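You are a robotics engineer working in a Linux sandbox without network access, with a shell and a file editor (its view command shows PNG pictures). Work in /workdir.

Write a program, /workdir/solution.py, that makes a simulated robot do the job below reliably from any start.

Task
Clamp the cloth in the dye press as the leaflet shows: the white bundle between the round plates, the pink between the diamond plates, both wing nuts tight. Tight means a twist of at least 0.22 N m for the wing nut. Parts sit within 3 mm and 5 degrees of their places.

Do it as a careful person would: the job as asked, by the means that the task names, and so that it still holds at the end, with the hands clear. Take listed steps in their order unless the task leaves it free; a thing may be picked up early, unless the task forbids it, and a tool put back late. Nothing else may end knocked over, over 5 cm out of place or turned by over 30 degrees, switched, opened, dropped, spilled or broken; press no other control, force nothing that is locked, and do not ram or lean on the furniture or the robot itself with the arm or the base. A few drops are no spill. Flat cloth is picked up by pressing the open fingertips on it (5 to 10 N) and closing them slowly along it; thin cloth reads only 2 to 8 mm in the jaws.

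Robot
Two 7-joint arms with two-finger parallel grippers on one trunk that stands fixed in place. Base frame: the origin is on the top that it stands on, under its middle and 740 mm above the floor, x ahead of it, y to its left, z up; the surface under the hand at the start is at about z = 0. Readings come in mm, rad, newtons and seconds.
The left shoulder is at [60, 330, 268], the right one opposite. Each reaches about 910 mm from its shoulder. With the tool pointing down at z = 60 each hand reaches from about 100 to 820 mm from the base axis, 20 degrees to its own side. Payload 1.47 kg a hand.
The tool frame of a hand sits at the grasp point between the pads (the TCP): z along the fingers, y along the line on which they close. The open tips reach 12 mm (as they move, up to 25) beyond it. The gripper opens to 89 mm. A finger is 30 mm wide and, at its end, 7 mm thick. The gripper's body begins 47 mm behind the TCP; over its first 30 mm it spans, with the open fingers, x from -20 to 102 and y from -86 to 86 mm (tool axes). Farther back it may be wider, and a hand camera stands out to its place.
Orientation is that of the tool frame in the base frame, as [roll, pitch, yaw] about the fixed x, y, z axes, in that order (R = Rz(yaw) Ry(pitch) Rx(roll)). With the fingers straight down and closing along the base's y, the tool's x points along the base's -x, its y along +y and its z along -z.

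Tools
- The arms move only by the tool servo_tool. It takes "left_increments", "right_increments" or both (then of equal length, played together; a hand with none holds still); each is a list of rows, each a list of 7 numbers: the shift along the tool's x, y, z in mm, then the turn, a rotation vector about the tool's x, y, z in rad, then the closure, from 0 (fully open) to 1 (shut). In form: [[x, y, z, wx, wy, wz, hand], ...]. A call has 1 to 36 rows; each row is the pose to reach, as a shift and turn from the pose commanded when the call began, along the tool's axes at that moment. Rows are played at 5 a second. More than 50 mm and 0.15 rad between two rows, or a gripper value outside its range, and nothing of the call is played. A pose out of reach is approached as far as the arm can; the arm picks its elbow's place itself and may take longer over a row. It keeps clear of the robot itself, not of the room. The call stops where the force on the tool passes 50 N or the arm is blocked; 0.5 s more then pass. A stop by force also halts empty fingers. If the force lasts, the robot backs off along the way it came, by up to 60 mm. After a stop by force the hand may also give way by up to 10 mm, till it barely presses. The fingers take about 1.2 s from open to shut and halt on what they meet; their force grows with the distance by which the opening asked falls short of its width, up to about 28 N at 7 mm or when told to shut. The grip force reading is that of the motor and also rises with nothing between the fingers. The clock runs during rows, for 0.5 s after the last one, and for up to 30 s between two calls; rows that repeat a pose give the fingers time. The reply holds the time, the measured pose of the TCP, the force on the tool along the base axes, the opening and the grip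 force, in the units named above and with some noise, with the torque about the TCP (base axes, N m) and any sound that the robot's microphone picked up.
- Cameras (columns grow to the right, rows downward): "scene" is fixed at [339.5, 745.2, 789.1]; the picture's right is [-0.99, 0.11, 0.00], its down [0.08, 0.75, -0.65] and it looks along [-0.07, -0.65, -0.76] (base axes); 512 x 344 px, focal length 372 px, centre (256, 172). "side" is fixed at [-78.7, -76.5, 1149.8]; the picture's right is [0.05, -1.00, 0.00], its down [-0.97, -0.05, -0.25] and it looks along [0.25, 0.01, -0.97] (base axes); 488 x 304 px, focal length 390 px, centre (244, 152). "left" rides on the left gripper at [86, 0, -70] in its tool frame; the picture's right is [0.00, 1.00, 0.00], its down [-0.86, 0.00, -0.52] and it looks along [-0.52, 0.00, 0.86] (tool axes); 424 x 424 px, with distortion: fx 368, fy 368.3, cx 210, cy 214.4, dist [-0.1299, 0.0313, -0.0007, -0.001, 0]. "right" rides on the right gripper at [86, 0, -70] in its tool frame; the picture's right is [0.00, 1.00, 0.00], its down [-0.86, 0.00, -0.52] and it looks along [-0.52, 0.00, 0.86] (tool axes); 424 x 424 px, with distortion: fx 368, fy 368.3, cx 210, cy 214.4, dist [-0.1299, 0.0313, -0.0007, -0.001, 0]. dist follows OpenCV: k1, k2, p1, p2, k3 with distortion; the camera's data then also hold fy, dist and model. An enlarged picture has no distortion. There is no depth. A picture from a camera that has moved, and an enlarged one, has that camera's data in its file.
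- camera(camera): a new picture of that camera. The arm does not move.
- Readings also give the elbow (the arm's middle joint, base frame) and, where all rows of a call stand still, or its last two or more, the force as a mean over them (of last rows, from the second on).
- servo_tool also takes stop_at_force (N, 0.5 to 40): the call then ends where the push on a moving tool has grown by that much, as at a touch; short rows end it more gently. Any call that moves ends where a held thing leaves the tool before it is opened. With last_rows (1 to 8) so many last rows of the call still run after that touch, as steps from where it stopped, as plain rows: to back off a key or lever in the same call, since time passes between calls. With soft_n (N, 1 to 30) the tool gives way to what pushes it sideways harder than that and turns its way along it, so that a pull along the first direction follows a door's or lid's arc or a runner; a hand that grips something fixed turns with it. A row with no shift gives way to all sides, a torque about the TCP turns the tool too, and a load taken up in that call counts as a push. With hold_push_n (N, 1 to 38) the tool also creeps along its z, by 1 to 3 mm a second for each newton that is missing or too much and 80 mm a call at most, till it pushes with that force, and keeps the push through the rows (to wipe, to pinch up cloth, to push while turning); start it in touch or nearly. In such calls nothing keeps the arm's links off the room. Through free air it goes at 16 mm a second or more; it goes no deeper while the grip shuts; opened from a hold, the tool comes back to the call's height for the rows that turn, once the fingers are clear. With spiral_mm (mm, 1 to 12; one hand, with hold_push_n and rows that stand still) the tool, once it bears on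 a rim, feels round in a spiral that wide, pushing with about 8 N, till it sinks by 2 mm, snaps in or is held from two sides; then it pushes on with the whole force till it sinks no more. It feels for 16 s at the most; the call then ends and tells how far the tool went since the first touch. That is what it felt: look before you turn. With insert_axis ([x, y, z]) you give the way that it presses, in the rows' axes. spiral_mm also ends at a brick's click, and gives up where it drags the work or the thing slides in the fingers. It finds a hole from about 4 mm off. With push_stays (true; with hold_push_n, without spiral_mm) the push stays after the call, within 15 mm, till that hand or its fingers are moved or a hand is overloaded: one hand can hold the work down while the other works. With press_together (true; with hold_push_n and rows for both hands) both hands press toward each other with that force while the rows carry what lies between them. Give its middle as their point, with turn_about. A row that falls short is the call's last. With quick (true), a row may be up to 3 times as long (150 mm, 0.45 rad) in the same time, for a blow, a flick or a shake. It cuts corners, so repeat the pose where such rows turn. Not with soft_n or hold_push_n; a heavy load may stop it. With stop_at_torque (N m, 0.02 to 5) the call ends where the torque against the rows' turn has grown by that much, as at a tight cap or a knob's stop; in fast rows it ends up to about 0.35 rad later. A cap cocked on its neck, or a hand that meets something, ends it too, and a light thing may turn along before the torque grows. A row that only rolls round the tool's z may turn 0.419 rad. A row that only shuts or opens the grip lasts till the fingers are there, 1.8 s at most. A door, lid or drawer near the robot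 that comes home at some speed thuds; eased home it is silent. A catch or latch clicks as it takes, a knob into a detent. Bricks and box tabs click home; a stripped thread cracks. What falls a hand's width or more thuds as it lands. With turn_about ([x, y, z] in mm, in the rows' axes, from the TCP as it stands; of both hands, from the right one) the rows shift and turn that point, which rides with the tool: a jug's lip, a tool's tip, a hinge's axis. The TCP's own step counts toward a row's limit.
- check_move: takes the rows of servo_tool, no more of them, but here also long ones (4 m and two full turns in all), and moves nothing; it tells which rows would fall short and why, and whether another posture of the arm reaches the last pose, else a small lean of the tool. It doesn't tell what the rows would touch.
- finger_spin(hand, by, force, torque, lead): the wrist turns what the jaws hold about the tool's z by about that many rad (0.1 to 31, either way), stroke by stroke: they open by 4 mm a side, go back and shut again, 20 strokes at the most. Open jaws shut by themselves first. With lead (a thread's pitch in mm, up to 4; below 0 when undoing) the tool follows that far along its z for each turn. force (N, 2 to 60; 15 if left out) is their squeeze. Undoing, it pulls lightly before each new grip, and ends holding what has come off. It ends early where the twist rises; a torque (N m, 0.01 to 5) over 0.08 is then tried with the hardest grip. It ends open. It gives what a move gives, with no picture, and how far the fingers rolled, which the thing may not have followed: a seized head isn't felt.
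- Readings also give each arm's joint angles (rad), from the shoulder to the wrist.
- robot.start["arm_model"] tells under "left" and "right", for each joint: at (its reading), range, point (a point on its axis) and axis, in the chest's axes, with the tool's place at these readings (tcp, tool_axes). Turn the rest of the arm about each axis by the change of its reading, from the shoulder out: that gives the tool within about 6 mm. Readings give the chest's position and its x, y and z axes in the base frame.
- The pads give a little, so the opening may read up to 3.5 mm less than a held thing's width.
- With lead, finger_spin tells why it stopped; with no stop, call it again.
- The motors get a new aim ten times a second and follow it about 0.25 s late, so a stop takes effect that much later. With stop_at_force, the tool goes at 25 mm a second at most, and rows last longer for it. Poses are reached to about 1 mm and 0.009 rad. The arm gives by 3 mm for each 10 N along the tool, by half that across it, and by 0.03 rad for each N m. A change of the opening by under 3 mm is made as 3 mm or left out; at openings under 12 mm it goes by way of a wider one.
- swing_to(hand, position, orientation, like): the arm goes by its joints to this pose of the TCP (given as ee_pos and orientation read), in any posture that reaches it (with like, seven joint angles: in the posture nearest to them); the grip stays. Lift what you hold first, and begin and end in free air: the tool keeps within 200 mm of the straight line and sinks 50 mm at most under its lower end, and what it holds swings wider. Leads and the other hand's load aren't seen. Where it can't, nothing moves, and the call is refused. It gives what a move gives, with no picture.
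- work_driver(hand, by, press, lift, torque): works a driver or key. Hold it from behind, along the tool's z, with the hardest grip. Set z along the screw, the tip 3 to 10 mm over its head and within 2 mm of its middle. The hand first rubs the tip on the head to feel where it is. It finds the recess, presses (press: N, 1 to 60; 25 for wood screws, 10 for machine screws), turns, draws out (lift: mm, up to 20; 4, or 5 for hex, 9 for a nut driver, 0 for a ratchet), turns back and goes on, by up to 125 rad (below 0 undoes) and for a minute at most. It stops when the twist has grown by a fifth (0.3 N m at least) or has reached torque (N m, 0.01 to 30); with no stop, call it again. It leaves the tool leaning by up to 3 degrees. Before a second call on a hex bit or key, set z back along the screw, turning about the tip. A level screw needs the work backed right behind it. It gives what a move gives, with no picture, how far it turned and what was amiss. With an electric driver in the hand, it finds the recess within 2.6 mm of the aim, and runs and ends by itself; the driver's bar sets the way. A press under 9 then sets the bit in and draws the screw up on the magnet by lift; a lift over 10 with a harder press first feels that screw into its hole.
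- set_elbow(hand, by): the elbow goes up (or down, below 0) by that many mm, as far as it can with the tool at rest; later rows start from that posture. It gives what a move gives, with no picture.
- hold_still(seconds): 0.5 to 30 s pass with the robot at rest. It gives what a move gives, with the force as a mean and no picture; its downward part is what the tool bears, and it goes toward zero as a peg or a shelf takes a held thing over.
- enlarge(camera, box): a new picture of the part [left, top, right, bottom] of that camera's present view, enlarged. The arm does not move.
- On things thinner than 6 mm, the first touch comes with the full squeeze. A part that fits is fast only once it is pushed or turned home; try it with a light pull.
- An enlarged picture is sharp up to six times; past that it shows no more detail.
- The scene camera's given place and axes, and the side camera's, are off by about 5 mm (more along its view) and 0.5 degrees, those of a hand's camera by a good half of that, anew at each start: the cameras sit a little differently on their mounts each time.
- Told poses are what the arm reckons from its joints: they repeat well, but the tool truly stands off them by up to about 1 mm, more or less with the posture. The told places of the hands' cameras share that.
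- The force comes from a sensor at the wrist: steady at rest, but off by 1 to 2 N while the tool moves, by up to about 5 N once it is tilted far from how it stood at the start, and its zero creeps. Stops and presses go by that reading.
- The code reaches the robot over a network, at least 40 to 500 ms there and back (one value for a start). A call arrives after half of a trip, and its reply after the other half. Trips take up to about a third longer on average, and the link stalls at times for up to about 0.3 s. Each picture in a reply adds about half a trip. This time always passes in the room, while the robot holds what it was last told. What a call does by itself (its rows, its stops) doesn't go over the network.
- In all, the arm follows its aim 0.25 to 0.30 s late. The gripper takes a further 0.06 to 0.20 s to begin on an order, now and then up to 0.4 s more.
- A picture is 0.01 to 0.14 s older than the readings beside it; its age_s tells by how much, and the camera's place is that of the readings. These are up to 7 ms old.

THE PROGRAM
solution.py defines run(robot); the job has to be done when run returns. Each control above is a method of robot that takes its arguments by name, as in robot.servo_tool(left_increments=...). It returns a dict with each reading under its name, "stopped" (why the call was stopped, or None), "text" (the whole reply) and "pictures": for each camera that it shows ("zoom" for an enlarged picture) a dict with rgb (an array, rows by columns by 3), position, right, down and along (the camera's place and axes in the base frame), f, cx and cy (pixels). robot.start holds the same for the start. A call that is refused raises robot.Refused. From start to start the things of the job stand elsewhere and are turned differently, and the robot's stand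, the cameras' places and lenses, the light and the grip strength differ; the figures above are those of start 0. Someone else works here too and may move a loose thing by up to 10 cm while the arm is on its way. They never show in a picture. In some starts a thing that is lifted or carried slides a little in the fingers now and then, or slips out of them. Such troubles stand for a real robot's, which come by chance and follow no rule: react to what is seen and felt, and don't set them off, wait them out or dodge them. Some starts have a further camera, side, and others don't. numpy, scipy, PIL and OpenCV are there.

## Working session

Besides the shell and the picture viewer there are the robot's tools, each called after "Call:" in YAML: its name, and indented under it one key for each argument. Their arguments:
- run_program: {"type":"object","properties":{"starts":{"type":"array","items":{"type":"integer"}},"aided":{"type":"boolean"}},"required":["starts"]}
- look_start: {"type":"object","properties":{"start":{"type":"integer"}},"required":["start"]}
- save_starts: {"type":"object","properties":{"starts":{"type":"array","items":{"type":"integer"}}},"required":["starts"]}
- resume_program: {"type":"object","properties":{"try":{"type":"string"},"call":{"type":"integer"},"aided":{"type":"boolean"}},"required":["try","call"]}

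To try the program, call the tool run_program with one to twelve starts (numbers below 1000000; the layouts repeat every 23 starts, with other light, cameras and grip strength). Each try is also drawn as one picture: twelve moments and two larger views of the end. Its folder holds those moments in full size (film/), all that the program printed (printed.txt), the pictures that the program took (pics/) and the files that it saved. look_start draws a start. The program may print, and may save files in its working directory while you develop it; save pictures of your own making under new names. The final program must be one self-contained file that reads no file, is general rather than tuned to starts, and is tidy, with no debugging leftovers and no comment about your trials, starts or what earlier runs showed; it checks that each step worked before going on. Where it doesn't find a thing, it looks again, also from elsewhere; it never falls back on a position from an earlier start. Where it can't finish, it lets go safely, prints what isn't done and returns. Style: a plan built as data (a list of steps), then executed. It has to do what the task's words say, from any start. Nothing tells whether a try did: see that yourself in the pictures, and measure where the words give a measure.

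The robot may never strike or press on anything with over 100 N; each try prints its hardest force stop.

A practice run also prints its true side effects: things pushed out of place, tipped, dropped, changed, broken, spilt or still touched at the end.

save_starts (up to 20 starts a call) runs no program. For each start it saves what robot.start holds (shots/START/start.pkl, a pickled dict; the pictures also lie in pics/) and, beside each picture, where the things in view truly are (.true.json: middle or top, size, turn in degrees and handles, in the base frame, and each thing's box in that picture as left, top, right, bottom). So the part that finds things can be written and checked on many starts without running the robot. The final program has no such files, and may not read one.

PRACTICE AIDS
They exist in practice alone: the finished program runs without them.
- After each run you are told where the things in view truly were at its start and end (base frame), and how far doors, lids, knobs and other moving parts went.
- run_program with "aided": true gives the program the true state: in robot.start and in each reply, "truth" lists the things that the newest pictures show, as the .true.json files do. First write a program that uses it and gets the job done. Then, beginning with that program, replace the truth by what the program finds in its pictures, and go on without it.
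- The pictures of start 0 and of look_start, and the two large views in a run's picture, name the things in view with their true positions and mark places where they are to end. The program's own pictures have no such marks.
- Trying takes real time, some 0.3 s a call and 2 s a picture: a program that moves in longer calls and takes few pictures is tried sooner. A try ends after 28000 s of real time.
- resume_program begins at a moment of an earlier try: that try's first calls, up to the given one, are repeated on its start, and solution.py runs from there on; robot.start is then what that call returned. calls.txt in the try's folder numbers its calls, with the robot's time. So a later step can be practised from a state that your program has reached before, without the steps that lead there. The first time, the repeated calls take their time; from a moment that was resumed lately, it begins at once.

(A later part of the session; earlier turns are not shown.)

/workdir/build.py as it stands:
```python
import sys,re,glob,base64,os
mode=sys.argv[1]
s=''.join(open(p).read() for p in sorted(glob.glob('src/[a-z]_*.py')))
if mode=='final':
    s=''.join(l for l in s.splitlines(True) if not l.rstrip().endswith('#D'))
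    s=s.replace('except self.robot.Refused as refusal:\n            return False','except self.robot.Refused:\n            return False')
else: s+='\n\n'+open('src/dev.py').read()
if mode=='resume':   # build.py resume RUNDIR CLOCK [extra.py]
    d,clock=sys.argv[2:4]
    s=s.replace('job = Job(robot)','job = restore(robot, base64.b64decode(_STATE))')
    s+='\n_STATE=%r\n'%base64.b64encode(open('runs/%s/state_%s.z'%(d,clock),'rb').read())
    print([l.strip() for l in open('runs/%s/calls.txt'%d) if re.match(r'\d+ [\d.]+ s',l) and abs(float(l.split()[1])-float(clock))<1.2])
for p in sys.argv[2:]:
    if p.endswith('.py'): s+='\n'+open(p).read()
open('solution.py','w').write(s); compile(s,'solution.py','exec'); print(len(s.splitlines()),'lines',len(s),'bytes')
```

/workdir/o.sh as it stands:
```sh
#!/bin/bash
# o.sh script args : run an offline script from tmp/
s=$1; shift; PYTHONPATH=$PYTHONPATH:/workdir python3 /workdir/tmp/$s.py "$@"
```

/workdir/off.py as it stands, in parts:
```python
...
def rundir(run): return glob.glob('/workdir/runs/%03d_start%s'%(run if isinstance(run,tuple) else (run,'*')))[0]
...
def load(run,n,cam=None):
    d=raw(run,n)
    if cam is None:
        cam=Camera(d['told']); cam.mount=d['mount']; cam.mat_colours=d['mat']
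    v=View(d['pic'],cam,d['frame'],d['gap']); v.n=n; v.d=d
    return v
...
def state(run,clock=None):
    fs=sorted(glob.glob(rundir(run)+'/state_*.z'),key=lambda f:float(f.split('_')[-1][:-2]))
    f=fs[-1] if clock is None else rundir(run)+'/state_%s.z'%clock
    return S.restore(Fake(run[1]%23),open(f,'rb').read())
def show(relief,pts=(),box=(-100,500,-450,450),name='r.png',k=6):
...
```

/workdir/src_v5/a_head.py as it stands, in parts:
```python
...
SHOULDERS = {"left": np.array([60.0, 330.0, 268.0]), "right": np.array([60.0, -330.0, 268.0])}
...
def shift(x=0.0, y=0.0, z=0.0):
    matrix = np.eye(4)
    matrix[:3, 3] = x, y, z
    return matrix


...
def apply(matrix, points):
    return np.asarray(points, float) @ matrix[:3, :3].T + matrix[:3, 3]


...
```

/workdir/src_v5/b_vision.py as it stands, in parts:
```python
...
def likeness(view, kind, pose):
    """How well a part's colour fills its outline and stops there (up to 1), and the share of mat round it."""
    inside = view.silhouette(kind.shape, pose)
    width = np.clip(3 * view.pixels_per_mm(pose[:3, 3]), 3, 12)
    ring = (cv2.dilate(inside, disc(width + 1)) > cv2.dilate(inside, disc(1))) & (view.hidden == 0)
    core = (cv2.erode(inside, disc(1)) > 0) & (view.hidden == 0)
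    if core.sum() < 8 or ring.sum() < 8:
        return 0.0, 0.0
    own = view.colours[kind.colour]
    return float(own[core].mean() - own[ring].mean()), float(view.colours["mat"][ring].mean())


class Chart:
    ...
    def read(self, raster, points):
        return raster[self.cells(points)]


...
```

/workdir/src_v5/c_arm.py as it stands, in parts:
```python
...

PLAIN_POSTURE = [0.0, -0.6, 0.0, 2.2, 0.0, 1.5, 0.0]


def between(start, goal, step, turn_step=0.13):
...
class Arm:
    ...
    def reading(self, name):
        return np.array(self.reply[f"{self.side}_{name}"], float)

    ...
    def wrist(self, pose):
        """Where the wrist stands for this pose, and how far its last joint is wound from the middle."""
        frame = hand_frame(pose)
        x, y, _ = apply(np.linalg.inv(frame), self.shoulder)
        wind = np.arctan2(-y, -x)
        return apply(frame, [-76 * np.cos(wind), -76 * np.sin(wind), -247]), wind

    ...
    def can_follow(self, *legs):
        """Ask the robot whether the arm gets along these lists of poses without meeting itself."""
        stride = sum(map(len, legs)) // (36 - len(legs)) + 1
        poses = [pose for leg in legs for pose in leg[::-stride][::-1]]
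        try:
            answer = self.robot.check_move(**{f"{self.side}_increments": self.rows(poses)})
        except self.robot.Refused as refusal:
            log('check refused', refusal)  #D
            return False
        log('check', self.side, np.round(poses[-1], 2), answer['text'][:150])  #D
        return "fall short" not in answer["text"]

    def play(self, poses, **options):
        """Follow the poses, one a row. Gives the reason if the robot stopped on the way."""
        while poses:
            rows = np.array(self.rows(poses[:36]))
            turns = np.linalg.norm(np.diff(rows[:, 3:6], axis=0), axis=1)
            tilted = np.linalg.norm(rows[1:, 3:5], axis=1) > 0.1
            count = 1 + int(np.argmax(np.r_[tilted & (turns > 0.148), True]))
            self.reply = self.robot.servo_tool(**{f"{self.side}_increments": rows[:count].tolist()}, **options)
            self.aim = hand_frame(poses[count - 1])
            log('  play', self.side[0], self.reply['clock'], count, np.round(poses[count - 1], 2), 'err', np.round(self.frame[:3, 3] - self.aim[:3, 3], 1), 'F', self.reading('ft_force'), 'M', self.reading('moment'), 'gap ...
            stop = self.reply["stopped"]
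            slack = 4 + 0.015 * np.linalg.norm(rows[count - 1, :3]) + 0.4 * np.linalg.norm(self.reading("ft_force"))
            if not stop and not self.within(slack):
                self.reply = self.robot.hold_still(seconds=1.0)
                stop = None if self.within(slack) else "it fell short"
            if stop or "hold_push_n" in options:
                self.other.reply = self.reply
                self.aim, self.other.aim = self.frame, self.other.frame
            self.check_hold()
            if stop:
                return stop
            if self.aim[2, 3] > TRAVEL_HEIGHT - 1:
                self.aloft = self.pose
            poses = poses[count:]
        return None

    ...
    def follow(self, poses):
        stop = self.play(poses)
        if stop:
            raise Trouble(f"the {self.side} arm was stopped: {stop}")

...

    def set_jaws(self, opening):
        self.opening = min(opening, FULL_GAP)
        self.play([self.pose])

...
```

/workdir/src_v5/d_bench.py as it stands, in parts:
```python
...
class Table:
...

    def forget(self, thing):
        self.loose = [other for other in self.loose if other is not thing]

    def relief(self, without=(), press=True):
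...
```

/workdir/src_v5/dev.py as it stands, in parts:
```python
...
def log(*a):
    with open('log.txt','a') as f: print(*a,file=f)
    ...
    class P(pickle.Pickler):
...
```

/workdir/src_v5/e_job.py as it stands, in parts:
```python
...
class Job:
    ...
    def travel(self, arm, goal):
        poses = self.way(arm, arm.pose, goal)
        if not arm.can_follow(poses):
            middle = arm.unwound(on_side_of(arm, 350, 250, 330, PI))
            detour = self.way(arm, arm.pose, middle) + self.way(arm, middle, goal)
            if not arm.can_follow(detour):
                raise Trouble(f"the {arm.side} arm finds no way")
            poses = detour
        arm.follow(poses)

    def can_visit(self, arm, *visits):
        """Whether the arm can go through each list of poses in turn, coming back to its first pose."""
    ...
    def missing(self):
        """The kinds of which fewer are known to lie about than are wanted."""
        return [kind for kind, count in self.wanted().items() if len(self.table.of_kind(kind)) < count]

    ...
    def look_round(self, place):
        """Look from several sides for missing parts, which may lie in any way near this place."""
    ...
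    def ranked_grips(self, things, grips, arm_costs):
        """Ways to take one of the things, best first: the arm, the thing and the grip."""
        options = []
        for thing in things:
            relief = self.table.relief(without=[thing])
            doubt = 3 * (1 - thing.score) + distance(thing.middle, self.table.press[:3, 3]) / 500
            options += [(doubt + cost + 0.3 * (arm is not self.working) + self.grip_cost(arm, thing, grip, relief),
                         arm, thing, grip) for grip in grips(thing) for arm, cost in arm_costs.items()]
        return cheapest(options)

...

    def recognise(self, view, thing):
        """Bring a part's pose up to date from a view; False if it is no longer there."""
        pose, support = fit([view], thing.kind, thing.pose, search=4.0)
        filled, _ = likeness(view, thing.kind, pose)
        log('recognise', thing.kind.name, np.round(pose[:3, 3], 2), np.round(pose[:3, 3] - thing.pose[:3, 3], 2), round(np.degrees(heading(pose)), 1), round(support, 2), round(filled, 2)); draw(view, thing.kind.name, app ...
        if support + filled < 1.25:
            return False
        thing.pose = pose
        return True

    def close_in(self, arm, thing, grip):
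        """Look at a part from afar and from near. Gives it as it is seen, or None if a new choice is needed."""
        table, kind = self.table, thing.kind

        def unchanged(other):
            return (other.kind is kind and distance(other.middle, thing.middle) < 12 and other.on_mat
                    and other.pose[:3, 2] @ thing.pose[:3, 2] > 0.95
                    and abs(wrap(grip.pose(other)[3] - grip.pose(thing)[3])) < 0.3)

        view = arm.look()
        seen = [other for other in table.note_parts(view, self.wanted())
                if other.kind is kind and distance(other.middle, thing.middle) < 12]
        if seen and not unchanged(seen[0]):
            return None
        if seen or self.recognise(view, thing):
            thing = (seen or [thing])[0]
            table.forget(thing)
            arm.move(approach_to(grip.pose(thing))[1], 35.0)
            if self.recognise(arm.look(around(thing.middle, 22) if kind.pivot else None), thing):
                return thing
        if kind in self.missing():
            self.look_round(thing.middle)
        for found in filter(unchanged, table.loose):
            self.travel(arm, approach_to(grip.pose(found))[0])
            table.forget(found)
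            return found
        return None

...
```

View /workdir/my/n1.png

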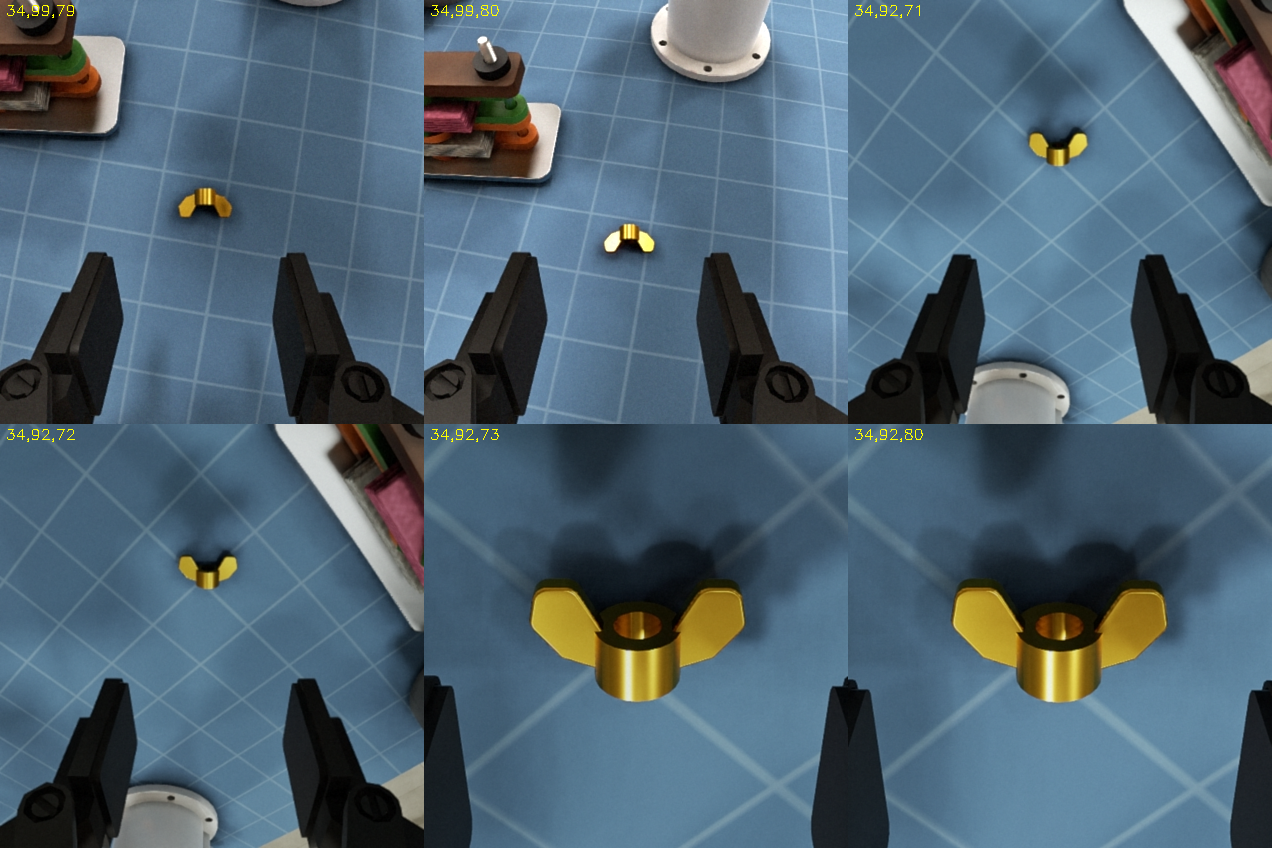

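```bash
cd /workdir && cat > tmp/fk.py <<'EOF'
from off import *
st=pickle.load(open('/workdir/shots/6/start.pkl','rb'))
m=st['arm_model']['left']
print(m.keys() if isinstance(m,dict) else type(m))
print(m)
job=state((34,98),'1009.3') if glob.glob(rundir((34,98))+'/state_1009.3.z') else state((34,98))
print(job.table.leaflet)
show(job.table.relief(),box=(-100,750,-500,700),k=3)
EOF
./o.sh fk; d=$(ls -d runs/034_start98*); grep -n -B12 -A3 "PICK left wing nut \[ 320" $d/log.txt | cut -c1-220; grep -n "1009\.\|1005\." $d/calls.txt | cut -c1-300
```

```text
dict_keys(['at', 'range', 'point', 'axis', 'slides', 'tcp', 'tool_axes'])
{'at': [0.64874, -0.23649, 0.00314, 1.88967, 0.00105, 1.48877, -2.48989], 'range': [[-3.05433, 3.05433], [-2.02458, 2.05949], [-3.05433, 3.05433], [-0.05236, 3.15905], [-3.05433, 3.05433], [-1.65806, 3.10669], [-3.05433, 3.05433]], 'point': [[60.0, 330.0, 0.0], [60.0, 330.0, 0.0], [5.3, 371.5, 284.9], [45.9, 340.5, 297.2], [322.3, 129.6, 346.3], [322.3, 129.6, 346.3], [382.7, 83.5, 249.3]], 'axis': [[0.0, 0.0, -1.0], [0.6042, 0.7968, 0.0], [0.1868, -0.1416, -0.9721], [0.6066, 0.795, 0.0007], [-0.7924, 0.6045, 0.0821], [0.6065, 0.795, -0.0003], [0.0003, 0.0001, 1.0]], 'slides': [False, False, False, False, False, False, False], 'tcp': [382.6, 83.4, 99.5], 'tool_axes': [[-1.0, 0.0, 0.0003], [0.0, 1.0, -0.0001], [-0.0003, -0.0001, -1.0]]}
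[[  0.99862953  -0.05233596   0.         440.        ]
 [  0.05233596   0.99862953   0.          -4.        ]
 [  0.           0.           1.           0.        ]
 [  0.           0.           0.           1.        ]]
961-SETDOWN [321.75 -96.97  25.68   4.19   0.  ]
962-check right [321.75 -96.97 168.     4.19   0.  ] every row is in reach
963-  play r 985.6 6 [321.75 -96.97 168.     4.19   0.  ] err [ 0.6 -0.7 -0.1] F [0.1 0.  0. ] M [0.01 0.03 0.01] gap 38.5 q [ 0.3  0.1  0.9 -0.4]   
964-  play r 987.1 4 [321.75 -96.97  63.68   4.19   0.  ] err [ 0.2 -0.2  0. ] F [ 0.2 -0.4  0. ] M [0.07 0.05 0.  ] gap 38.5 q [ 0.4  0.   0.5 -0.3]   
965-  play r 989.2 7 [321.75 -96.97  29.68   4.19   0.  ] err [ 0.1 -0.4  0.3] F [ 0.1 -0.2  0.3] M [0.04 0.03 0.01] gap 38.5 q [ 0.4 -0.   0.4 -0.3] {'stop_at_force': 3.0}  
966-  play r 991.0 9 [321.75 -96.97  19.68   4.19   0.  ] err [ 0.4 -0.3  6.3] F [ 0.2 -0.3  0.6] M [0.03 0.06 0.01] gap 38.5 q [ 0.3 -0.1  0.4 -0.3] {'stop_at_force': 2.5} stopped in row 6 (right hand): the force on the
967-  play r 992.4 1 [322.2  -97.3   26.     4.18  -0.  ] err [ 0.1  0.1 -0.1] F [ 0.  -0.1  0.3] M [0.03 0.02 0.01] gap 50.4 q [ 0.4 -0.   0.4 -0.3]   
968-  play r 994.4 6 [322.34 -97.07 168.     4.18  -0.  ] err [ 0.3 -0.   0.2] F [ 0.2 -0.5  0.5] M [0.09 0.06 0.  ] gap 50.4 q [ 0.3  0.1  0.9 -0.4]   
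969-check right [ 200.   -680.    330.      3.14    0.  ] every row is in reach
970-  play r 999.0 18 [ 200.   -680.    330.      3.14    0.  ] err [ 1.  -1.1 -1. ] F [ 0.3 -0.3  0.1] M [0.05 0.05 0.01] gap 50.4 q [-0.7 -0.3  1.5 -0.9]   
971-check left [363.91 -25.51 168.     1.05   0.95] every row is in reach
972-check left [346.76  53.   168.     2.62  -0.42] every row is in reach
973:PICK left wing nut [ 320. -100.    8.] Grip(yaw=np.float64(1.0450868277002283), tilt=0.95, ahead=0.0, by=0, rise=0.0, tip_back=1.37)
974-check left [363.91 -25.51 168.     1.05   0.95] every row is in reach
975-  play l 1005.2 20 [363.91 -25.51 168.     1.05   0.95] err [-0.   1.1  0. ] F [-0.4  0.8 -0.2] M [-0.07 -0.03  0.09] gap 51.5 q [-1.5 -1.   1.  -0.9]   
976-VIEW 102 left 1006.4
722:722 1005.2 s servo_tool
725:725 1009.3 s servo_tool
```

View /workdir/my/r.png

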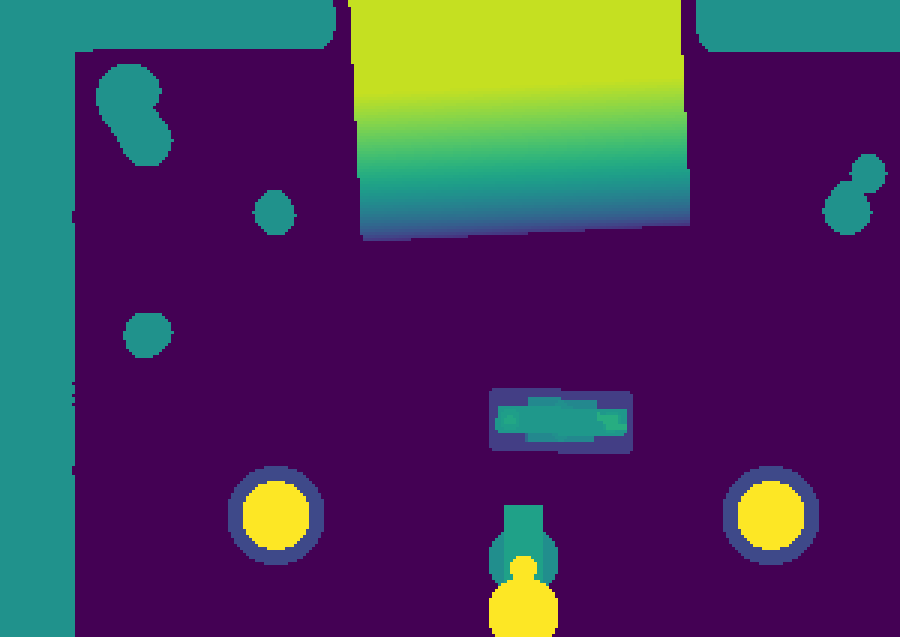

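```bash
cd /workdir && cat > tmp/fk.py <<'EOF'
from off import *
st=pickle.load(open('/workdir/shots/6/start.pkl','rb'))
def fk(side,q):
    m=st['arm_model'][side]
    T=np.eye(4); pts=[]
    for a,p,ax,qq in zip(m['at'],m['point'],m['axis'],q):
        pts.append(apply(T,p))
        R=np.eye(4); R[:3,:3]=Rotation.from_rotvec(np.array(ax)*(qq-a)).as_matrix()
        T=T@shift(*p)@R@shift(*-np.array(p))
    pts.append(apply(T,m['tcp']))
    return np.array(pts)+[0,0,268]
if __name__=='__main__':
    print(np.round(fk('left',[2.211,-1.6,-1.517,2.213,-0.805,1.045,-1.028])))
    from scipy.optimize import least_squares
    def res(q): return np.r_[fk('left',q)[-1]-[350.9,-56.4,68],(q[[2,4,5,6]]-[-1.8,-1,.8,-1])*100]
    q=least_squares(res,np.array([2.211,-1.6,-1.517,2.213,-0.805,1.045,-1.028])).x
    print(q.round(2)); print(np.round(fk('left',q)))
    job=state((34,98),'1009.3')
    print(job.arms[0].wrist(np.array([350.9,-56.4,68,1.02,.93])))
EOF
./o.sh fk; grep -h "leant on\|blocked" runs/0[23]*/log.txt | cut -c1-330 | head -20
```

```text
[[ 60. 330. 268.]
 [ 60. 330. 268.]
 [235. 565. 259.]
 [277. 534. 262.]
 [449. 228. 284.]
 [449. 228. 284.]
 [452. 108. 257.]
 [390.   5. 168.]]
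[ 2.29 -1.82 -1.8   2.22 -1.    0.8  -1.  ]
[[ 60. 330. 268.]
 [ 60. 330. 268.]
 [248. 543. 196.]
 [285. 507. 184.]
 [411. 181. 150.]
 [411. 181. 150.]
 [418.  59. 137.]
 [351. -56.  68.]]
(array([387.37739682, 147.15080283, 222.98861309]), np.float64(-1.6912985960912736))
  play l 1009.3 4 [344.35 -64.84  50.32   1.02   0.95] err [ 6.6  8.4 17.7] F [-0.4  0.9 -0.1] M [-0.06 -0.03  0.1 ] gap 51.5 q [-1.8 -1.   0.8 -1. ]  stopped in row 4 (left hand): the arm was blocked (forearm on something outside); the comm the left forearm leant on something, up to 53 N | hardest press of base, trunk or arm so
TROUBLE the left arm was stopped: stopped in row 4 (left hand): the arm was blocked (forearm on something outside); the commanded pose is now the measured one
```

```bash
cd /workdir && cat > tmp/elb.py <<'EOF'
from fk import *
import re
from scipy.optimize import least_squares
from multiprocessing import Pool
def one(f):
    out=[]
    last=None
    for l in open(f):
        m=re.match(r'  play (.) (\S+) \d+ \[(.*?)\] err \[(.*?)\].* q \[(.*?)\]',l)
        if not m: continue
        p=np.array(m[3].split(),float); e=np.array(m[4].split(),float); qq=np.array(m[5].split(),float)
        key=(tuple(qq),tuple(np.round(p[:3]/10)))
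        if key==last: continue
        last=key
        if abs(qq[0])<0.8 and np.hypot(p[0]-60,abs(p[1])-330)<450: continue
        side='left' if m[1]=='l' else 'right'
        b=np.arctan2(p[1]-SHOULDERS[side][1],p[0]-60)
        best=None
        for q2 in (-0.8,):
            r=least_squares(lambda x:fk(side,[x[0],x[1],qq[0],x[2],*qq[1:]])[-1]-p[:3]-e,[-b-qq[0],q2,2.0],bounds=([-9,-2.1,0],[9,0.6,3.2]),max_nfev=15)
        pts=fk(side,[r.x[0],r.x[1],qq[0],r.x[2],*qq[1:]])
        if r.cost<200: out.append((pts[3,2],f.split('/')[-2],m[1],m[2],p.round(2).tolist(),qq.tolist(),pts[3].round().tolist(),pts[4].round().tolist()))
    return sorted(out)[:2]
with Pool(4) as P: res=sorted(sum(P.map(one,sorted(glob.glob('/workdir/runs/03[24]*/log.txt')+glob.glob('/workdir/runs/02[67]*/log.txt'))),[]))
for r in res[:50:2]: print(r[1:])
EOF
time OMP_NUM_THREADS=1 timeout 550 ./o.sh elb
```

```text
('027_start59', 'l', '1086.2', [107.3, 135.67, 290.0, 0.17, 0.0], [-2.6, 0.7, 2.0, -2.7], [284.0, 391.0, 81.0], [26.0, 157.0, 41.0])
('034_start92', 'r', '1081.9', [314.89, 74.37, 24.21, 5.76, 0.95], [-2.2, 0.1, 0.9, -2.0], [238.0, -492.0, 93.0], [353.0, -188.0, -39.0])
('026_start45', 'r', '807.4', [200.01, -30.36, 168.0, 1.94, 0.95], [2.1, -0.1, 1.6, 2.4], [-176.0, -268.0, 97.0], [9.0, 12.0, -5.0])
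('027_start68', 'r', '424.4', [278.56, -43.3, 318.0, 5.77, 0.8], [-1.0, -0.6, 1.7, -1.0], [309.0, -437.0, 145.0], [477.0, -205.0, 348.0])
('027_start55', 'r', '718.4', [200.0, -680.0, 330.0, 3.14, 0.0], [-0.9, -0.7, 1.7, -0.5], [-153.0, -500.0, 148.0], [-49.0, -748.0, 374.0])
('032_start78', 'r', '890.2', [200.0, -680.0, 330.0, 3.14, 0.0], [-0.9, -0.7, 1.7, -0.5], [-153.0, -501.0, 148.0], [-48.0, -748.0, 374.0])
('034_start91', 'r', '680.9', [200.0, -680.0, 330.0, 3.14, 0.0], [-0.9, -0.7, 1.7, -0.5], [-150.0, -503.0, 148.0], [-44.0, -751.0, 373.0])
('026_start47', 'r', '332.4', [220.58, 16.86, 240.0, 4.61, 0.0], [-2.1, 0.7, 1.4, -1.0], [309.0, -464.0, 175.0], [323.0, -133.0, 57.0])
('027_start68', 'r', '489.4', [298.38, 31.97, 23.71, 3.23, -0.0], [-2.0, -0.9, 0.7, 1.5], [263.0, -531.0, 184.0], [366.0, -206.0, 101.0])
('026_start40', 'r', '659.0', [304.26, 36.93, 50.32, 4.74, 0.95], [-2.0, -2.0, 0.5, 0.0], [258.0, -545.0, 212.0], [314.0, -207.0, 135.0])
('034_start98', 'r', '839.3', [36.42, 126.24, 168.0, 5.89, -0.0], [1.7, 0.3, 1.0, -1.4], [-235.0, -348.0, 228.0], [-188.0, -1.0, 200.0])
('026_start41', 'r', '657.6', [280.13, 34.92, 32.09, 4.71, 0.8], [-2.2, -0.3, -0.5, -0.9], [298.0, -508.0, 247.0], [201.0, -193.0, 125.0])
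('034_start89', 'l', '263.9', [373.27, 326.29, 168.0, 2.09, 0.62], [-1.3, -1.1, 1.2, -0.5], [-85.0, 589.0, 250.0], [236.0, 473.0, 331.0])
('032_start82', 'r', '433.1', [260.5, -120.87, 24.12, 5.24, 0.62], [-1.8, -1.4, 1.1, -0.9], [140.0, -616.0, 252.0], [291.0, -301.0, 214.0])
('034_start89', 'l', '273.2', [372.77, 326.18, 168.0, 2.09, 0.62], [-1.3, -1.0, 1.2, -0.5], [-76.0, 595.0, 268.0], [250.0, 481.0, 335.0])
('026_start43', 'l', '235.7', [373.19, 326.32, 168.0, 2.1, 0.62], [-1.3, -1.0, 1.2, -0.5], [-75.0, 595.0, 270.0], [250.0, 481.0, 335.0])
('034_start95', 'r', '784.0', [343.32, 33.51, 168.0, 4.72, 0.95], [-1.7, -1.5, 0.4, -0.1], [257.0, -552.0, 292.0], [341.0, -216.0, 234.0])
('032_start84', 'r', '811.6', [316.92, 86.43, 24.21, 4.7, 0.95], [-1.9, 0.4, -0.5, -1.8], [339.0, -430.0, 294.0], [251.0, -110.0, 178.0])
('032_start78', 'r', '136.3', [200.0, -680.0, 330.0, 3.14, 0.0], [-0.9, -0.8, 1.8, -0.4], [-178.0, -504.0, 308.0], [25.0, -699.0, 519.0])
('034_start99', 'l', '1155.6', [222.94, 179.85, 132.0, 3.93, 0.0], [1.0, 1.0, 1.5, 0.7], [-221.0, 243.0, 311.0], [119.0, 179.0, 368.0])
('026_start44', 'r', '1235.6', [207.99, -17.31, 168.0, 4.12, 0.0], [2.1, -0.6, 1.1, 0.6], [-232.0, -291.0, 312.0], [-43.0, -60.0, 127.0])
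('034_start99', 'l', '1180.2', [222.94, 179.85, 131.38, 3.93, 0.0], [1.0, 1.0, 1.5, 0.7], [-221.0, 242.0, 313.0], [120.0, 179.0, 368.0])
('027_start60', 'r', '389.9', [287.95, -211.27, 250.0, 5.9, 0.0], [-0.8, -0.8, 1.8, -1.3], [164.0, -605.0, 315.0], [284.0, -321.0, 484.0])
('026_start50', 'r', '367.4', [259.76, -413.29, 66.22, 2.34, -0.25], [-1.4, -1.1, 1.5, 1.2], [-132.0, -552.0, 319.0], [215.0, -498.0, 306.0])
('032_start80', 'r', '149.8', [200.0, -680.0, 330.0, 3.14, 0.0], [-0.8, -1.0, 2.1, -0.2], [-136.0, -546.0, 327.0], [86.0, -682.0, 562.0])
real	0m13.977s
user	0m26.933s
sys	0m0.141s
```

```bash
cd /workdir && cat ed.py && cat > tmp/e1.py <<'EOF'
from ed import *
s=open('src/c_arm.py').read()
if 'raise_elbow' not in s:
    s=s.replace('''    def set_jaws(self, opening):''','''    def raise_elbow(self):
        """Bring up an elbow that has sunk, so that the forearm stays above the things on the table."""
        lack = LOWEST_ELBOW - self.reading("elbow")[2]
        if lack > 0:
            log('ELBOW', self.side, self.reading("elbow"), self.reading("joint angles"), self.reading("ee_pos"))  #D
            with suppress(self.robot.Refused):
                self.reply = self.robot.set_elbow(hand=self.side, by=round(lack) + 50)
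            log('ELBOW UP', self.reading("elbow"), self.reading("joint angles"), self.reading("ee_pos"), self.reply['stopped'], self.reply['text'][:200])  #D

    def set_jaws(self, opening):''')
    s=s.replace('''PLAIN_POSTURE = [0.0, -0.6, 0.0, 2.2, 0.0, 1.5, 0.0]
''','''PLAIN_POSTURE = [0.0, -0.6, 0.0, 2.2, 0.0, 1.5, 0.0]
LOWEST_ELBOW = 380.0        # while the hand is at the height at which it travels
''')
    s=s.replace("[[2, 4, 5, 6]], 1), options","[[2, 4, 5, 6]], 1), 'E', self.reading('elbow')[2], options")
    open('src/c_arm.py','w').write(s)
s=open('src/e_job.py').read()
if 'raise_elbow' not in s:
    s=s.replace('''            poses = detour
        arm.follow(poses)
''','''            poses = detour
        arm.follow(poses)
        arm.raise_elbow()
''')
    a=s.index('    def recognise(self, view, thing):'); b=s.index('        if kind in self.missing():\n            self.look_round(thing.middle)')
    old=s[a:b]
    new=old.replace('''        """Bring a part's pose up to date from a view; False if it is no longer there."""''','''        """Bring a part's pose up to date from a view. Gives how well it matches; 0 if it is no longer there."""''')
    new=new.replace('''            return False
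        thing.pose = pose
        return True
''','''            return 0.0
        thing.pose = pose
        return (support + filled) / 2
''')
    new=new.replace('''        if seen and not unchanged(seen[0]):
            return None
        if seen or self.recognise(view, thing):
            thing = (seen or [thing])[0]
            table.forget(thing)
''','''        if seen and unchanged(seen[0]):
            thing = seen[0]
        elif seen and seen[0].score > self.recognise(view, thing) + 0.06:     # two ways of lying can look alike
            return None
        if seen or self.recognise(view, thing):
            table.forget(*seen)
''')
    s=s[:a]+new+s[b:]
    s=s.replace('''            for thing in things:
                self.table.forget(thing)
''','''            self.table.forget(*things)
''')
    open('src/e_job.py','w').write(s)
s=open('src/d_bench.py').read()
s=s.replace('''    def forget(self, thing):
        self.loose = [other for other in self.loose if other is not thing]
''','''    def forget(self, *things):
        self.loose = [other for other in self.loose if other not in things]
''')
open('src/d_bench.py','w').write(s)
EOF
PYTHONPATH=. python3 tmp/e1.py; diff -r src src_v5 | head -80; python3 build.py resume runs/034_start98 965.8 tmp/upto15.py; cat tmp/upto15.py
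```

```text
def sub(f,old,new,n=1):
    p='/workdir/src/'+f; s=open(p).read()
    assert s.count(old)>=1,('missing',old[:60]); assert n==0 or s.count(old)==n,('count',s.count(old),old[:60])
    open(p,'w').write(s.replace(old,new))
def block(f,start,end,new):
    p='/workdir/src/'+f; s=open(p).read()
    assert s.count(start)==1,('start',s.count(start),start); i=s.index(start); j=s.index(end,i+len(start)) if end else len(s)
    open(p,'w').write(s[:i]+new+s[j:])
diff -r src/c_arm.py src_v5/c_arm.py
4d3
< LOWEST_ELBOW = 380.0        # while the hand is at the height at which it travels
124c123
<             log('  play', self.side[0], self.reply['clock'], count, np.round(poses[count - 1], 2), 'err', np.round(self.frame[:3, 3] - self.aim[:3, 3], 1), 'F', self.reading('ft_force'), 'M', self.reading('moment'), 'gap', self.gap, 'q', np.round(self.reading('joint angles')[[2, 4, 5, 6]], 1), 'E', self.reading('elbow')[2], options or '', (self.reply['stopped'] or '')[:90], extra(self.reply))  #D
---
>             log('  play', self.side[0], self.reply['clock'], count, np.round(poses[count - 1], 2), 'err', np.round(self.frame[:3, 3] - self.aim[:3, 3], 1), 'F', self.reading('ft_force'), 'M', self.reading('moment'), 'gap', self.gap, 'q', np.round(self.reading('joint angles')[[2, 4, 5, 6]], 1), options or '', (self.reply['stopped'] or '')[:90], extra(self.reply))  #D
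181,189d179
< 
<     def raise_elbow(self):
<         """Bring up an elbow that has sunk, so that the forearm stays above the things on the table."""
<         lack = LOWEST_ELBOW - self.reading("elbow")[2]
<         if lack > 0:
<             log('ELBOW', self.side, self.reading("elbow"), self.reading("joint angles"), self.reading("ee_pos"))  #D
<             with suppress(self.robot.Refused):
<                 self.reply = self.robot.set_elbow(hand=self.side, by=round(lack) + 50)
<             log('ELBOW UP', self.reading("elbow"), self.reading("joint angles"), self.reading("ee_pos"), self.reply['stopped'], self.reply['text'][:200])  #D
diff -r src/d_bench.py src_v5/d_bench.py
128,129c128,129
<     def forget(self, *things):
<         self.loose = [other for other in self.loose if other not in things]
---
>     def forget(self, thing):
>         self.loose = [other for other in self.loose if other is not thing]
diff -r src/e_job.py src_v5/e_job.py
118d117
<         arm.raise_elbow()
492c491,492
<             self.table.forget(*things)
---
>             for thing in things:
>                 self.table.forget(thing)
554c554
<         """Bring a part's pose up to date from a view. Gives how well it matches; 0 if it is no longer there."""
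---
>         """Bring a part's pose up to date from a view; False if it is no longer there."""
559c559
<             return 0.0
---
>             return False
561c561
<         return (support + filled) / 2
---
>         return True
575,577c575
<         if seen and unchanged(seen[0]):
<             thing = seen[0]
<         elif seen and seen[0].score > self.recognise(view, thing) + 0.06:     # two ways of lying can look alike
---
>         if seen and not unchanged(seen[0]):
580c578,579
<             table.forget(*seen)
---
>             thing = (seen or [thing])[0]
>             table.forget(thing)
_co=Job.carry_out
Job.carry_out=lambda s,plan:_co(s,plan[:15]) and []Traceback (most recent call last):
  File "/workdir/build.py", line 11, in <module>
    s+='\n_STATE=%r\n'%base64.b64encode(open('runs/%s/state_%s.z'%(d,clock),'rb').read())
                                        ~~~~^^^^^^^^^^^^^^^^^^^^^^^^^^^^^^^^^^^^^
FileNotFoundError: [Errno 2] No such file or directory: 'runs/runs/034_start98/state_965.8.z'
```

```bash
cd /workdir && sed 's/15/17/' tmp/upto15.py > tmp/upto17.py && python3 build.py resume 034_start98 965.8 tmp/upto17.py
```

```text
['692 964.6 s servo_tool', '693 965.8 s hold_still', '694 965.9 s enlarge', '695 966.9 s check_move']
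2316 lines 864622 bytes
```

Call:
resume_program:
  try: "034_start98"
  call: 694

```text
start 98: the program ran to its end; ended at 1078 s after 84 calls; force stops 0; side effects: none; picture: runs/035_start98/film.png
truly, at the start (base frame, mm): dye press base middle [186.0, -50.0, 59.0], turned -91.0 degrees; round plate middle [150.0, 144.0, 5.0], turned -92.0 degrees; white cloth bundle middle [326.0, 354.0, 9.0], turned 161.0 degrees; round plate middle [307.0, 116.0, 5.0], turned -77.0 degrees; diamond plate middle [158.0, -249.0, 5.0], turned -91.0 degrees; pink cloth bundle middle [148.0, -442.0, 9.0], turned 9.0 degrees; diamond plate middle [320.0, -246.0, 5.0], turned -91.0 degrees; clamp bar middle [-31.0, -160.0, 6.0], turned -107.0 degrees; thick washer middle [37.0, 126.0, 4.0], turned 169.0 degrees; thick washer middle [274.0, -99.0, 4.0], turned -42.0 degrees; wing nut middle [328.0, -51.0, 8.0], turned 108.0 degrees; wing nut middle [264.0, -24.0, 10.0], turned -6.0 degrees; sealed dye tub middle [465.0, -430.0, 42.0], turned -74.0 degrees; leaflet middle [534.0, -1.0, 133.0], turned -87.0 degrees; sealed dye tub middle [555.0, -600.0, 42.0], turned -65.0 degrees; sealed dye tub middle [465.0, 330.0, 42.0], turned -101.0 degrees
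truly, at the end (base frame, mm): dye press base middle [185.0, -50.0, 59.0], turned -91.0 degrees; round plate middle [185.0, -49.0, 42.0], turned -91.0 degrees; white cloth bundle middle [186.0, -50.0, 29.0], turned 89.0 degrees; round plate middle [186.0, -51.0, 15.0], turned -91.0 degrees; diamond plate middle [186.0, -50.0, 78.0], turned -91.0 degrees; pink cloth bundle middle [186.0, -50.0, 65.0], turned 89.0 degrees; diamond plate middle [186.0, -50.0, 51.0], turned -91.0 degrees; clamp bar middle [186.0, -51.0, 89.0], turned -91.0 degrees; thick washer middle [185.0, -118.0, 99.0], turned 68.0 degrees; thick washer middle [187.0, 18.0, 99.0], turned 38.0 degrees; wing nut middle [187.0, 18.0, 120.0], turned -68.0 degrees; wing nut middle [184.0, -118.0, 120.0], turned 64.0 degrees; sealed dye tub middle [305.0, -600.0, 42.0], turned -83.0 degrees; leaflet middle [534.0, -1.0, 133.0], turned -87.0 degrees
```

```bash
cd /workdir && grep -A24 "PICK left wing nut" runs/035_start98/log.txt | cut -c1-400 | sed 's/F \[.*gap/gap/' | head -50; grep -i "tub" runs/034_start98/*.txt | head -3 | cut -c1-200
```

```text
PICK left wing nut [ 320. -101.    8.] Grip(yaw=np.float64(1.0451369516871356), tilt=0.95, ahead=0.0, by=0, rise=0.0, tip_back=1.37)
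check left [363.46 -25.68 168.     1.05   0.95] every row is in reach
  play l 1004.9 20 [363.46 -25.68 168.     1.05   0.95] err [0.5 1.3 0.2] gap 51.5 q [-1.5 -0.9  1.  -0.9] E 231.8   
ELBOW left [286.2 521.1 231.8] [ 2.262 -1.707 -1.508  2.262 -0.949  1.019 -0.88 ] [364.  -24.4 168.2]
ELBOW UP [255.  484.2 432. ] [ 2.262 -0.965 -1.646  2.334 -0.021  0.675 -1.531] [363.9 -24.4 168.4] None clock: 1006.7
left_ee_pos: [363.9, -24.4, 168.4]
left_orientation: [3.133, -0.948, -2.089]
left_ft_force: [-0.5, 0.6, -0.1]
left_moment: [-0.04, -0.05, 0.1]
left_finger_gap: 51.5
left_finger_force: 0.
VIEW 3 left 1007.8
seen wing nut [ 321.6 -102.6    8. ] 149.1 False 0.96
  play l 1010.5 4 [344.45 -64.44  50.32   1.03   0.95] err [-0.  -0.4  1.6] gap 51.5 q [-2.  -0.1  0.4 -1.6] E 380.1   
VIEW 4 left 1011.7
recognise wing nut [ 315.86 -110.91    7.96] [-0.64  0.24  0.  ] 148.6 0.83 0.94
  play l 1012.9 1 [339.15 -72.79  43.34   1.02   0.95] err [0.  0.3 0.8] gap 51.5 q [-2.  -0.1  0.4 -1.6] E 375.2   
  play l 1014.8 6 [328.12 -90.83  28.21   1.02   0.95] err [0.9 0.2 0.4] gap 51.5 q [-2.  -0.1  0.3 -1.6] E 363.9 {'stop_at_force': 5.0}  
  play l 1017.2 8 [328.12 -90.83  24.21   1.02   0.95] err [0.5 0.3 1.5] gap 51.5 q [-2.  -0.1  0.3 -1.6] E 362.9 {'stop_at_force': 1.5} stopped in row 8 (left hand): the force on the tool changed by as much as was asked; the c 
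  play l 1019.2 1 [328.6  -90.5   25.7    1.02   0.95] err [-0.1  0.   0.8] gap 38.0 q [-2.  -0.1  0.3 -1.6] E 362.9   
gripped 38.0 37.9 27.3 [-0.6  1.4  2.9]
  play l 1021.9 4 [344.24 -64.46  50.32   1.02   0.95] err [-0.5  0.4 -0.1] gap 38.0 q [-2.  -0.1  0.4 -1.6] E 377.0   
  play l 1024.3 5 [366.29 -28.36 168.     1.02   0.95] err [-0.7 -1.1 -1.4] gap 38.0 q [-1.7 -0.1  0.7 -1.5] E 423.0   
SETDOWN [314.98  71.35  28.62   2.62  -0.42]
check left [346.76  53.   168.     2.62  -0.42] every row is in reach
--
PICK left wing nut [301.  78.  10.] Grip(yaw=np.float64(1.3585423545075617), tilt=0.0, ahead=0.0, by=1, rise=0.0, tip_back=0.0)
check left [301.14  78.31 168.     1.36  -0.  ] every row is in reach
  play l 1041.2 12 [301.14  78.31 168.     1.36  -0.  ] err [ 0.5 -0.3 -0.4] gap 28.3 q [-0.8 -0.4  1.  -0.7] E 547.9   
VIEW 5 left 1042.3
seen wing nut [301.6  77.   10. ] 79.3 True 0.93
  play l 1044.1 3 [301.59  76.99  64.58   1.38  -0.  ] err [0.9 0.2 0.5] gap 28.3 q [-0.9 -0.2  0.6 -0.8] E 563.2   
VIEW 6 left 1045.3
recognise wing nut [301.74  77.35   0.  ] [0.15 0.36 0.  ] 79.3 0.85 0.94
  play l 1046.5 1 [301.74  77.35  52.58   1.38  -0.  ] err [0.5 0.4 0.5] gap 28.3 q [-1.  -0.1  0.5 -0.9] E 562.0   
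  play l 1048.4 6 [301.74  77.35  26.58   1.38  -0.  ] err [ 0.4  0.5 -0.4] gap 28.3 q [-0.9  0.2  0.4 -1.1] E 557.0 {'stop_at_force': 5.0}  
  play l 1049.9 1 [301.74  77.35  26.58   1.38  -0.  ] err [ 0.3  0.5 -0.4] gap 16.1 q [-0.9  0.2  0.4 -1.1] E 557.0   
gripped 16.1 15.6 27.3 [0.  0.4 0.5]
  play l 1052.4 3 [301.74  77.35  64.58   1.38  -0.  ] err [1.  0.4 0. ] gap 16.1 q [-1.  -0.2  0.6 -0.8] E 562.1   
  play l 1053.9 4 [301.74  77.35 168.     1.38  -0.  ] err [0.6 0.5 0.1] gap 16.1 q [-0.8 -0.4  1.  -0.6] E 546.2   
check left [199.98  55.38 168.     1.94  -0.  ] every row is in reach
check left [199.98  55.38 168.     1.94  -0.  ] every row is in reach
  play l 1056.2 6 [199.98  55.38 168.     1.94  -0.  ] err [ 0.8 -0.5  0.1] gap 16.1 q [-0.5 -0.3  1.   0.1] E 543.0   
VIEW 7 left 1057.4
INHAND wing nut [ 0.54  0.14 26.19] change [-0.    0.16 -0.01] [0.    0.    0.008] 0.89 [0.92 0.99]
stud [-0.79 -0.64  0.  ] 0.89
  play l 1059.2 3 [186.88  17.78 168.     1.95  -0.  ] err [ 0.6 -0.9 -0.2] gap 16.1 q [-0.4 -0.2  0.9  0.2] E 555.0   
  play l 1060.3 2 [186.88  17.78 148.19   1.95  -0.  ] err [ 0.5 -0.4  0.4] gap 16.1 q [-0.5 -0.2  0.9  0.2] E 558.1   
  play l 1062.4 1 [186.55  18.08 148.19   1.95  -0.  ] err [ 0.8 -0.6  0.6] gap 16.1 q [-0.5 -0.2  0.9  0.2] E 558.0   
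  play l 1064.5 1 [186.21  18.3  148.19   1.95  -0.  ] err [ 1.1 -0.8  0.6] gap 16.1 q [-0.5 -0.2  0.9  0.2] E 558.2   
```

View /workdir/runs/035_start98/film.png

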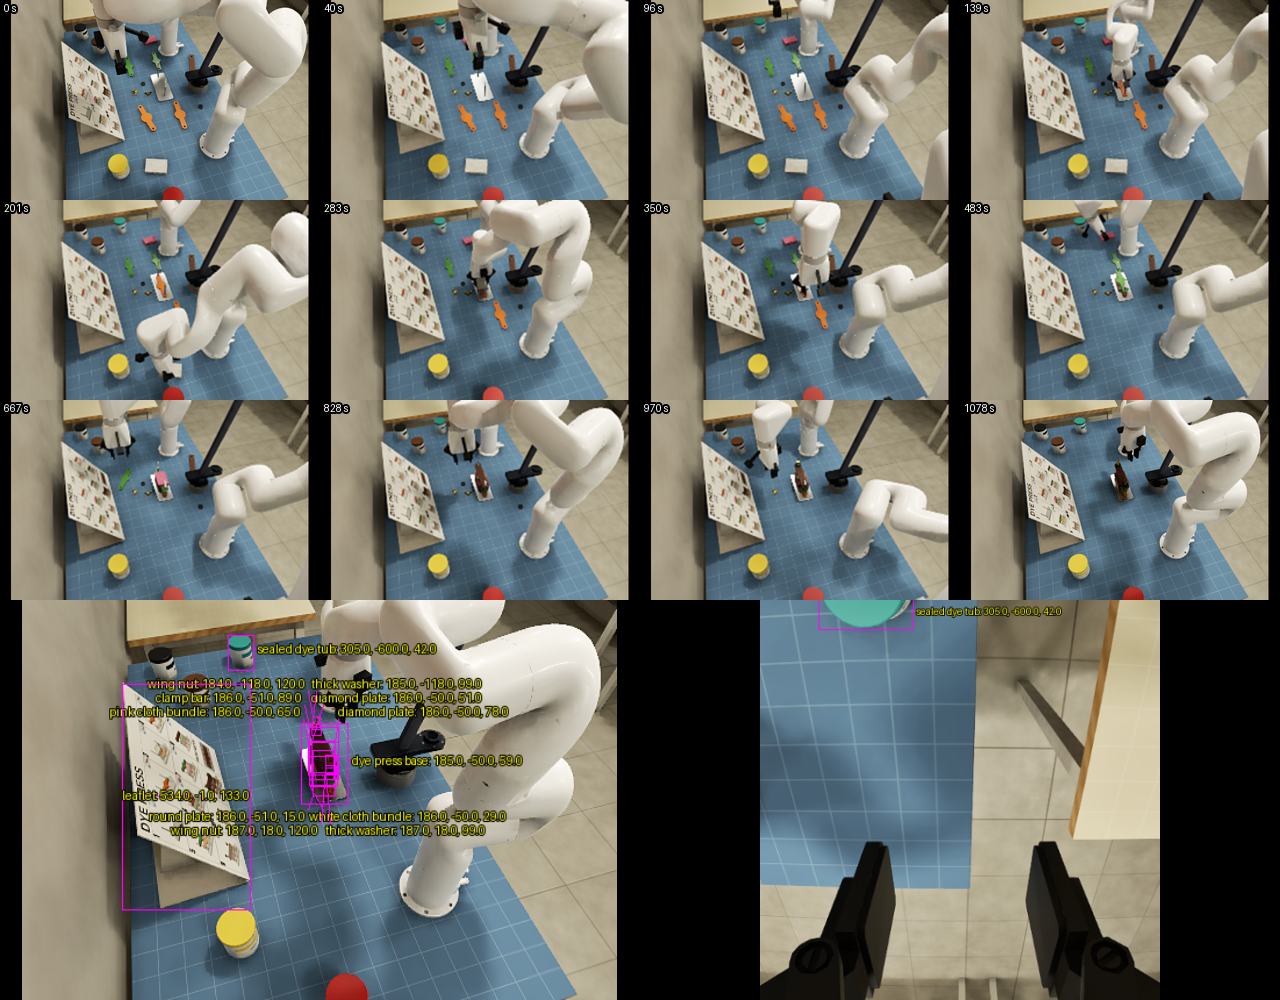

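```bash
cd /workdir && cat > tmp/e1.py <<'EOF'
s=open('src/e_job.py').read()
s=s.replace('''            poses = detour
        arm.follow(poses)
        arm.raise_elbow()
''','''            poses = detour
        stride = 7 if abs(goal[4]) > 0.3 else len(poses)      # the elbow tends to sink as the hand tilts
        for first in range(0, len(poses), stride):
            arm.follow(poses[first:first + stride])
            arm.raise_elbow()
''')
open('src/e_job.py','w').write(s)
EOF
python3 tmp/e1.py; for s in 91 96; do echo == $s; ./lg.sh 034_start$s "STEP put on the first" 170 | grep -v "TORQUE\|INPLACE\|hunt " | grep -B7 -A5 "missed"; done; grep -il "crack" runs/0[23]*/log.txt; grep TORQUE runs/034_start88/log.txt | awk '$4>0.25' | cut -c1-80
```

```text
== 91
PICK right wing nut [317. -62.   8.] Grip(yaw=(-2.436070013854101), tilt=0.0, ahead=(0.0), by=0, rise=0.0, tip_back=0.0)
recognise wing nut [323.67 -55.42   7.78] [0.33 0.26 0.  ] -50.8 0.93 0.96
gripped 38.5 38.6 27.9 [ 0.  -0.1  0.6]
SETDOWN [256.97 -41.75  25.68   3.67   0.  ]
PICK right wing nut [259. -40.   8.] Grip(yaw=(-2.618267945369536), tilt=0.0, ahead=(0.0), by=0, rise=0.0, tip_back=0.0)
recognise wing nut [267.36 -32.61   7.96] [ 0.39 -0.18  0.  ] -60.3 0.83 0.96
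gripped 4.0 37.9 25.1 [ 0.  -0.2  0.2]
TROUBLE the fingers missed the wing nut
STEP put on the second wing nut 1 698.3 40 04:01:45
PRESS right 404.02 179.7 97.14 135.94
STEP put on the second wing nut 0 729.3 46 04:02:24
PICK left wing nut [276. -28.  10.] Grip(yaw=(3.6718004352276337), tilt=0.0, ahead=0.0, by=1, rise=0.0, tip_back=0.0)
recognise wing nut [276.93 -27.7    0.  ] [0.64 0.06 0.  ] 30.4 0.89 0.95
== 96
gripped 38.5 38.6 27.4 [ 1.5 -0.9  2.6]
SETDOWN [227.91  15.43  29.11   2.62   0.  ]
UNTWIST left [-0.759  0.857  1.99   2.477 -0.817  1.234  1.218]
UNTWISTED [-0.002 -0.679  0.003  2.19   0.     1.63   0.002] None
PICK left wing nut [221.  20.   8.] Grip(yaw=(-3.667038049472265), tilt=0.0, ahead=(0.0), by=0, rise=0.0, tip_back=0.0)
recognise wing nut [231.39  16.94   7.96] [-0.06 -0.58  0.  ] -119.1 0.84 0.97
gripped 25.5 37.9 27.5 [-0.3 -0.6 16.4]
TROUBLE the fingers missed the wing nut
STEP put on the second wing nut 1 1101.0 89 04:12:04
PRESS left 148.85 -109.84 -0.86 136.02
STEP put on the second wing nut 0 1137.8 93 04:12:50
PICK left wing nut [263.  16.   8.] Grip(yaw=(0.024758615934324896), tilt=0.6442036732051033, ahead=0.0, by=0, rise=0.0, tip_back=0.6442036732051033)
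recognise wing nut [254.94  15.74  13.61] [-0.31 -0.11  0.  ] 91.3 0.8 0.94
TORQUE 102.5 4.02 0.28 [-0.6  1.4  4.1] 15.1 False 
TORQUE 102.5 3.98 0.3 [-0.3 -0.2  3.1] 15.1 False 
TORQUE 102.5 3.94 0.28 [0.3 0.6 1.1] 15.5 True 
TORQUE 102.5 3.91 0.38 [ 0.3 -1.3  0.4] 15.5 False 
TORQUE 102.5 3.89 0.81 [-0.9 -0.2  1.9] 15.5 False 
TORQUE 102.5 2.41 0.28 [ 0.2 -0.2  0.5] 15.1 True 
TORQUE 102.5 2.38 0.41 [-0.2 -0.7  1.2] 15.1 False 
TORQUE 102.5 2.37 0.51 [-0.5 -0.4  0.7] 15.1 False 
```

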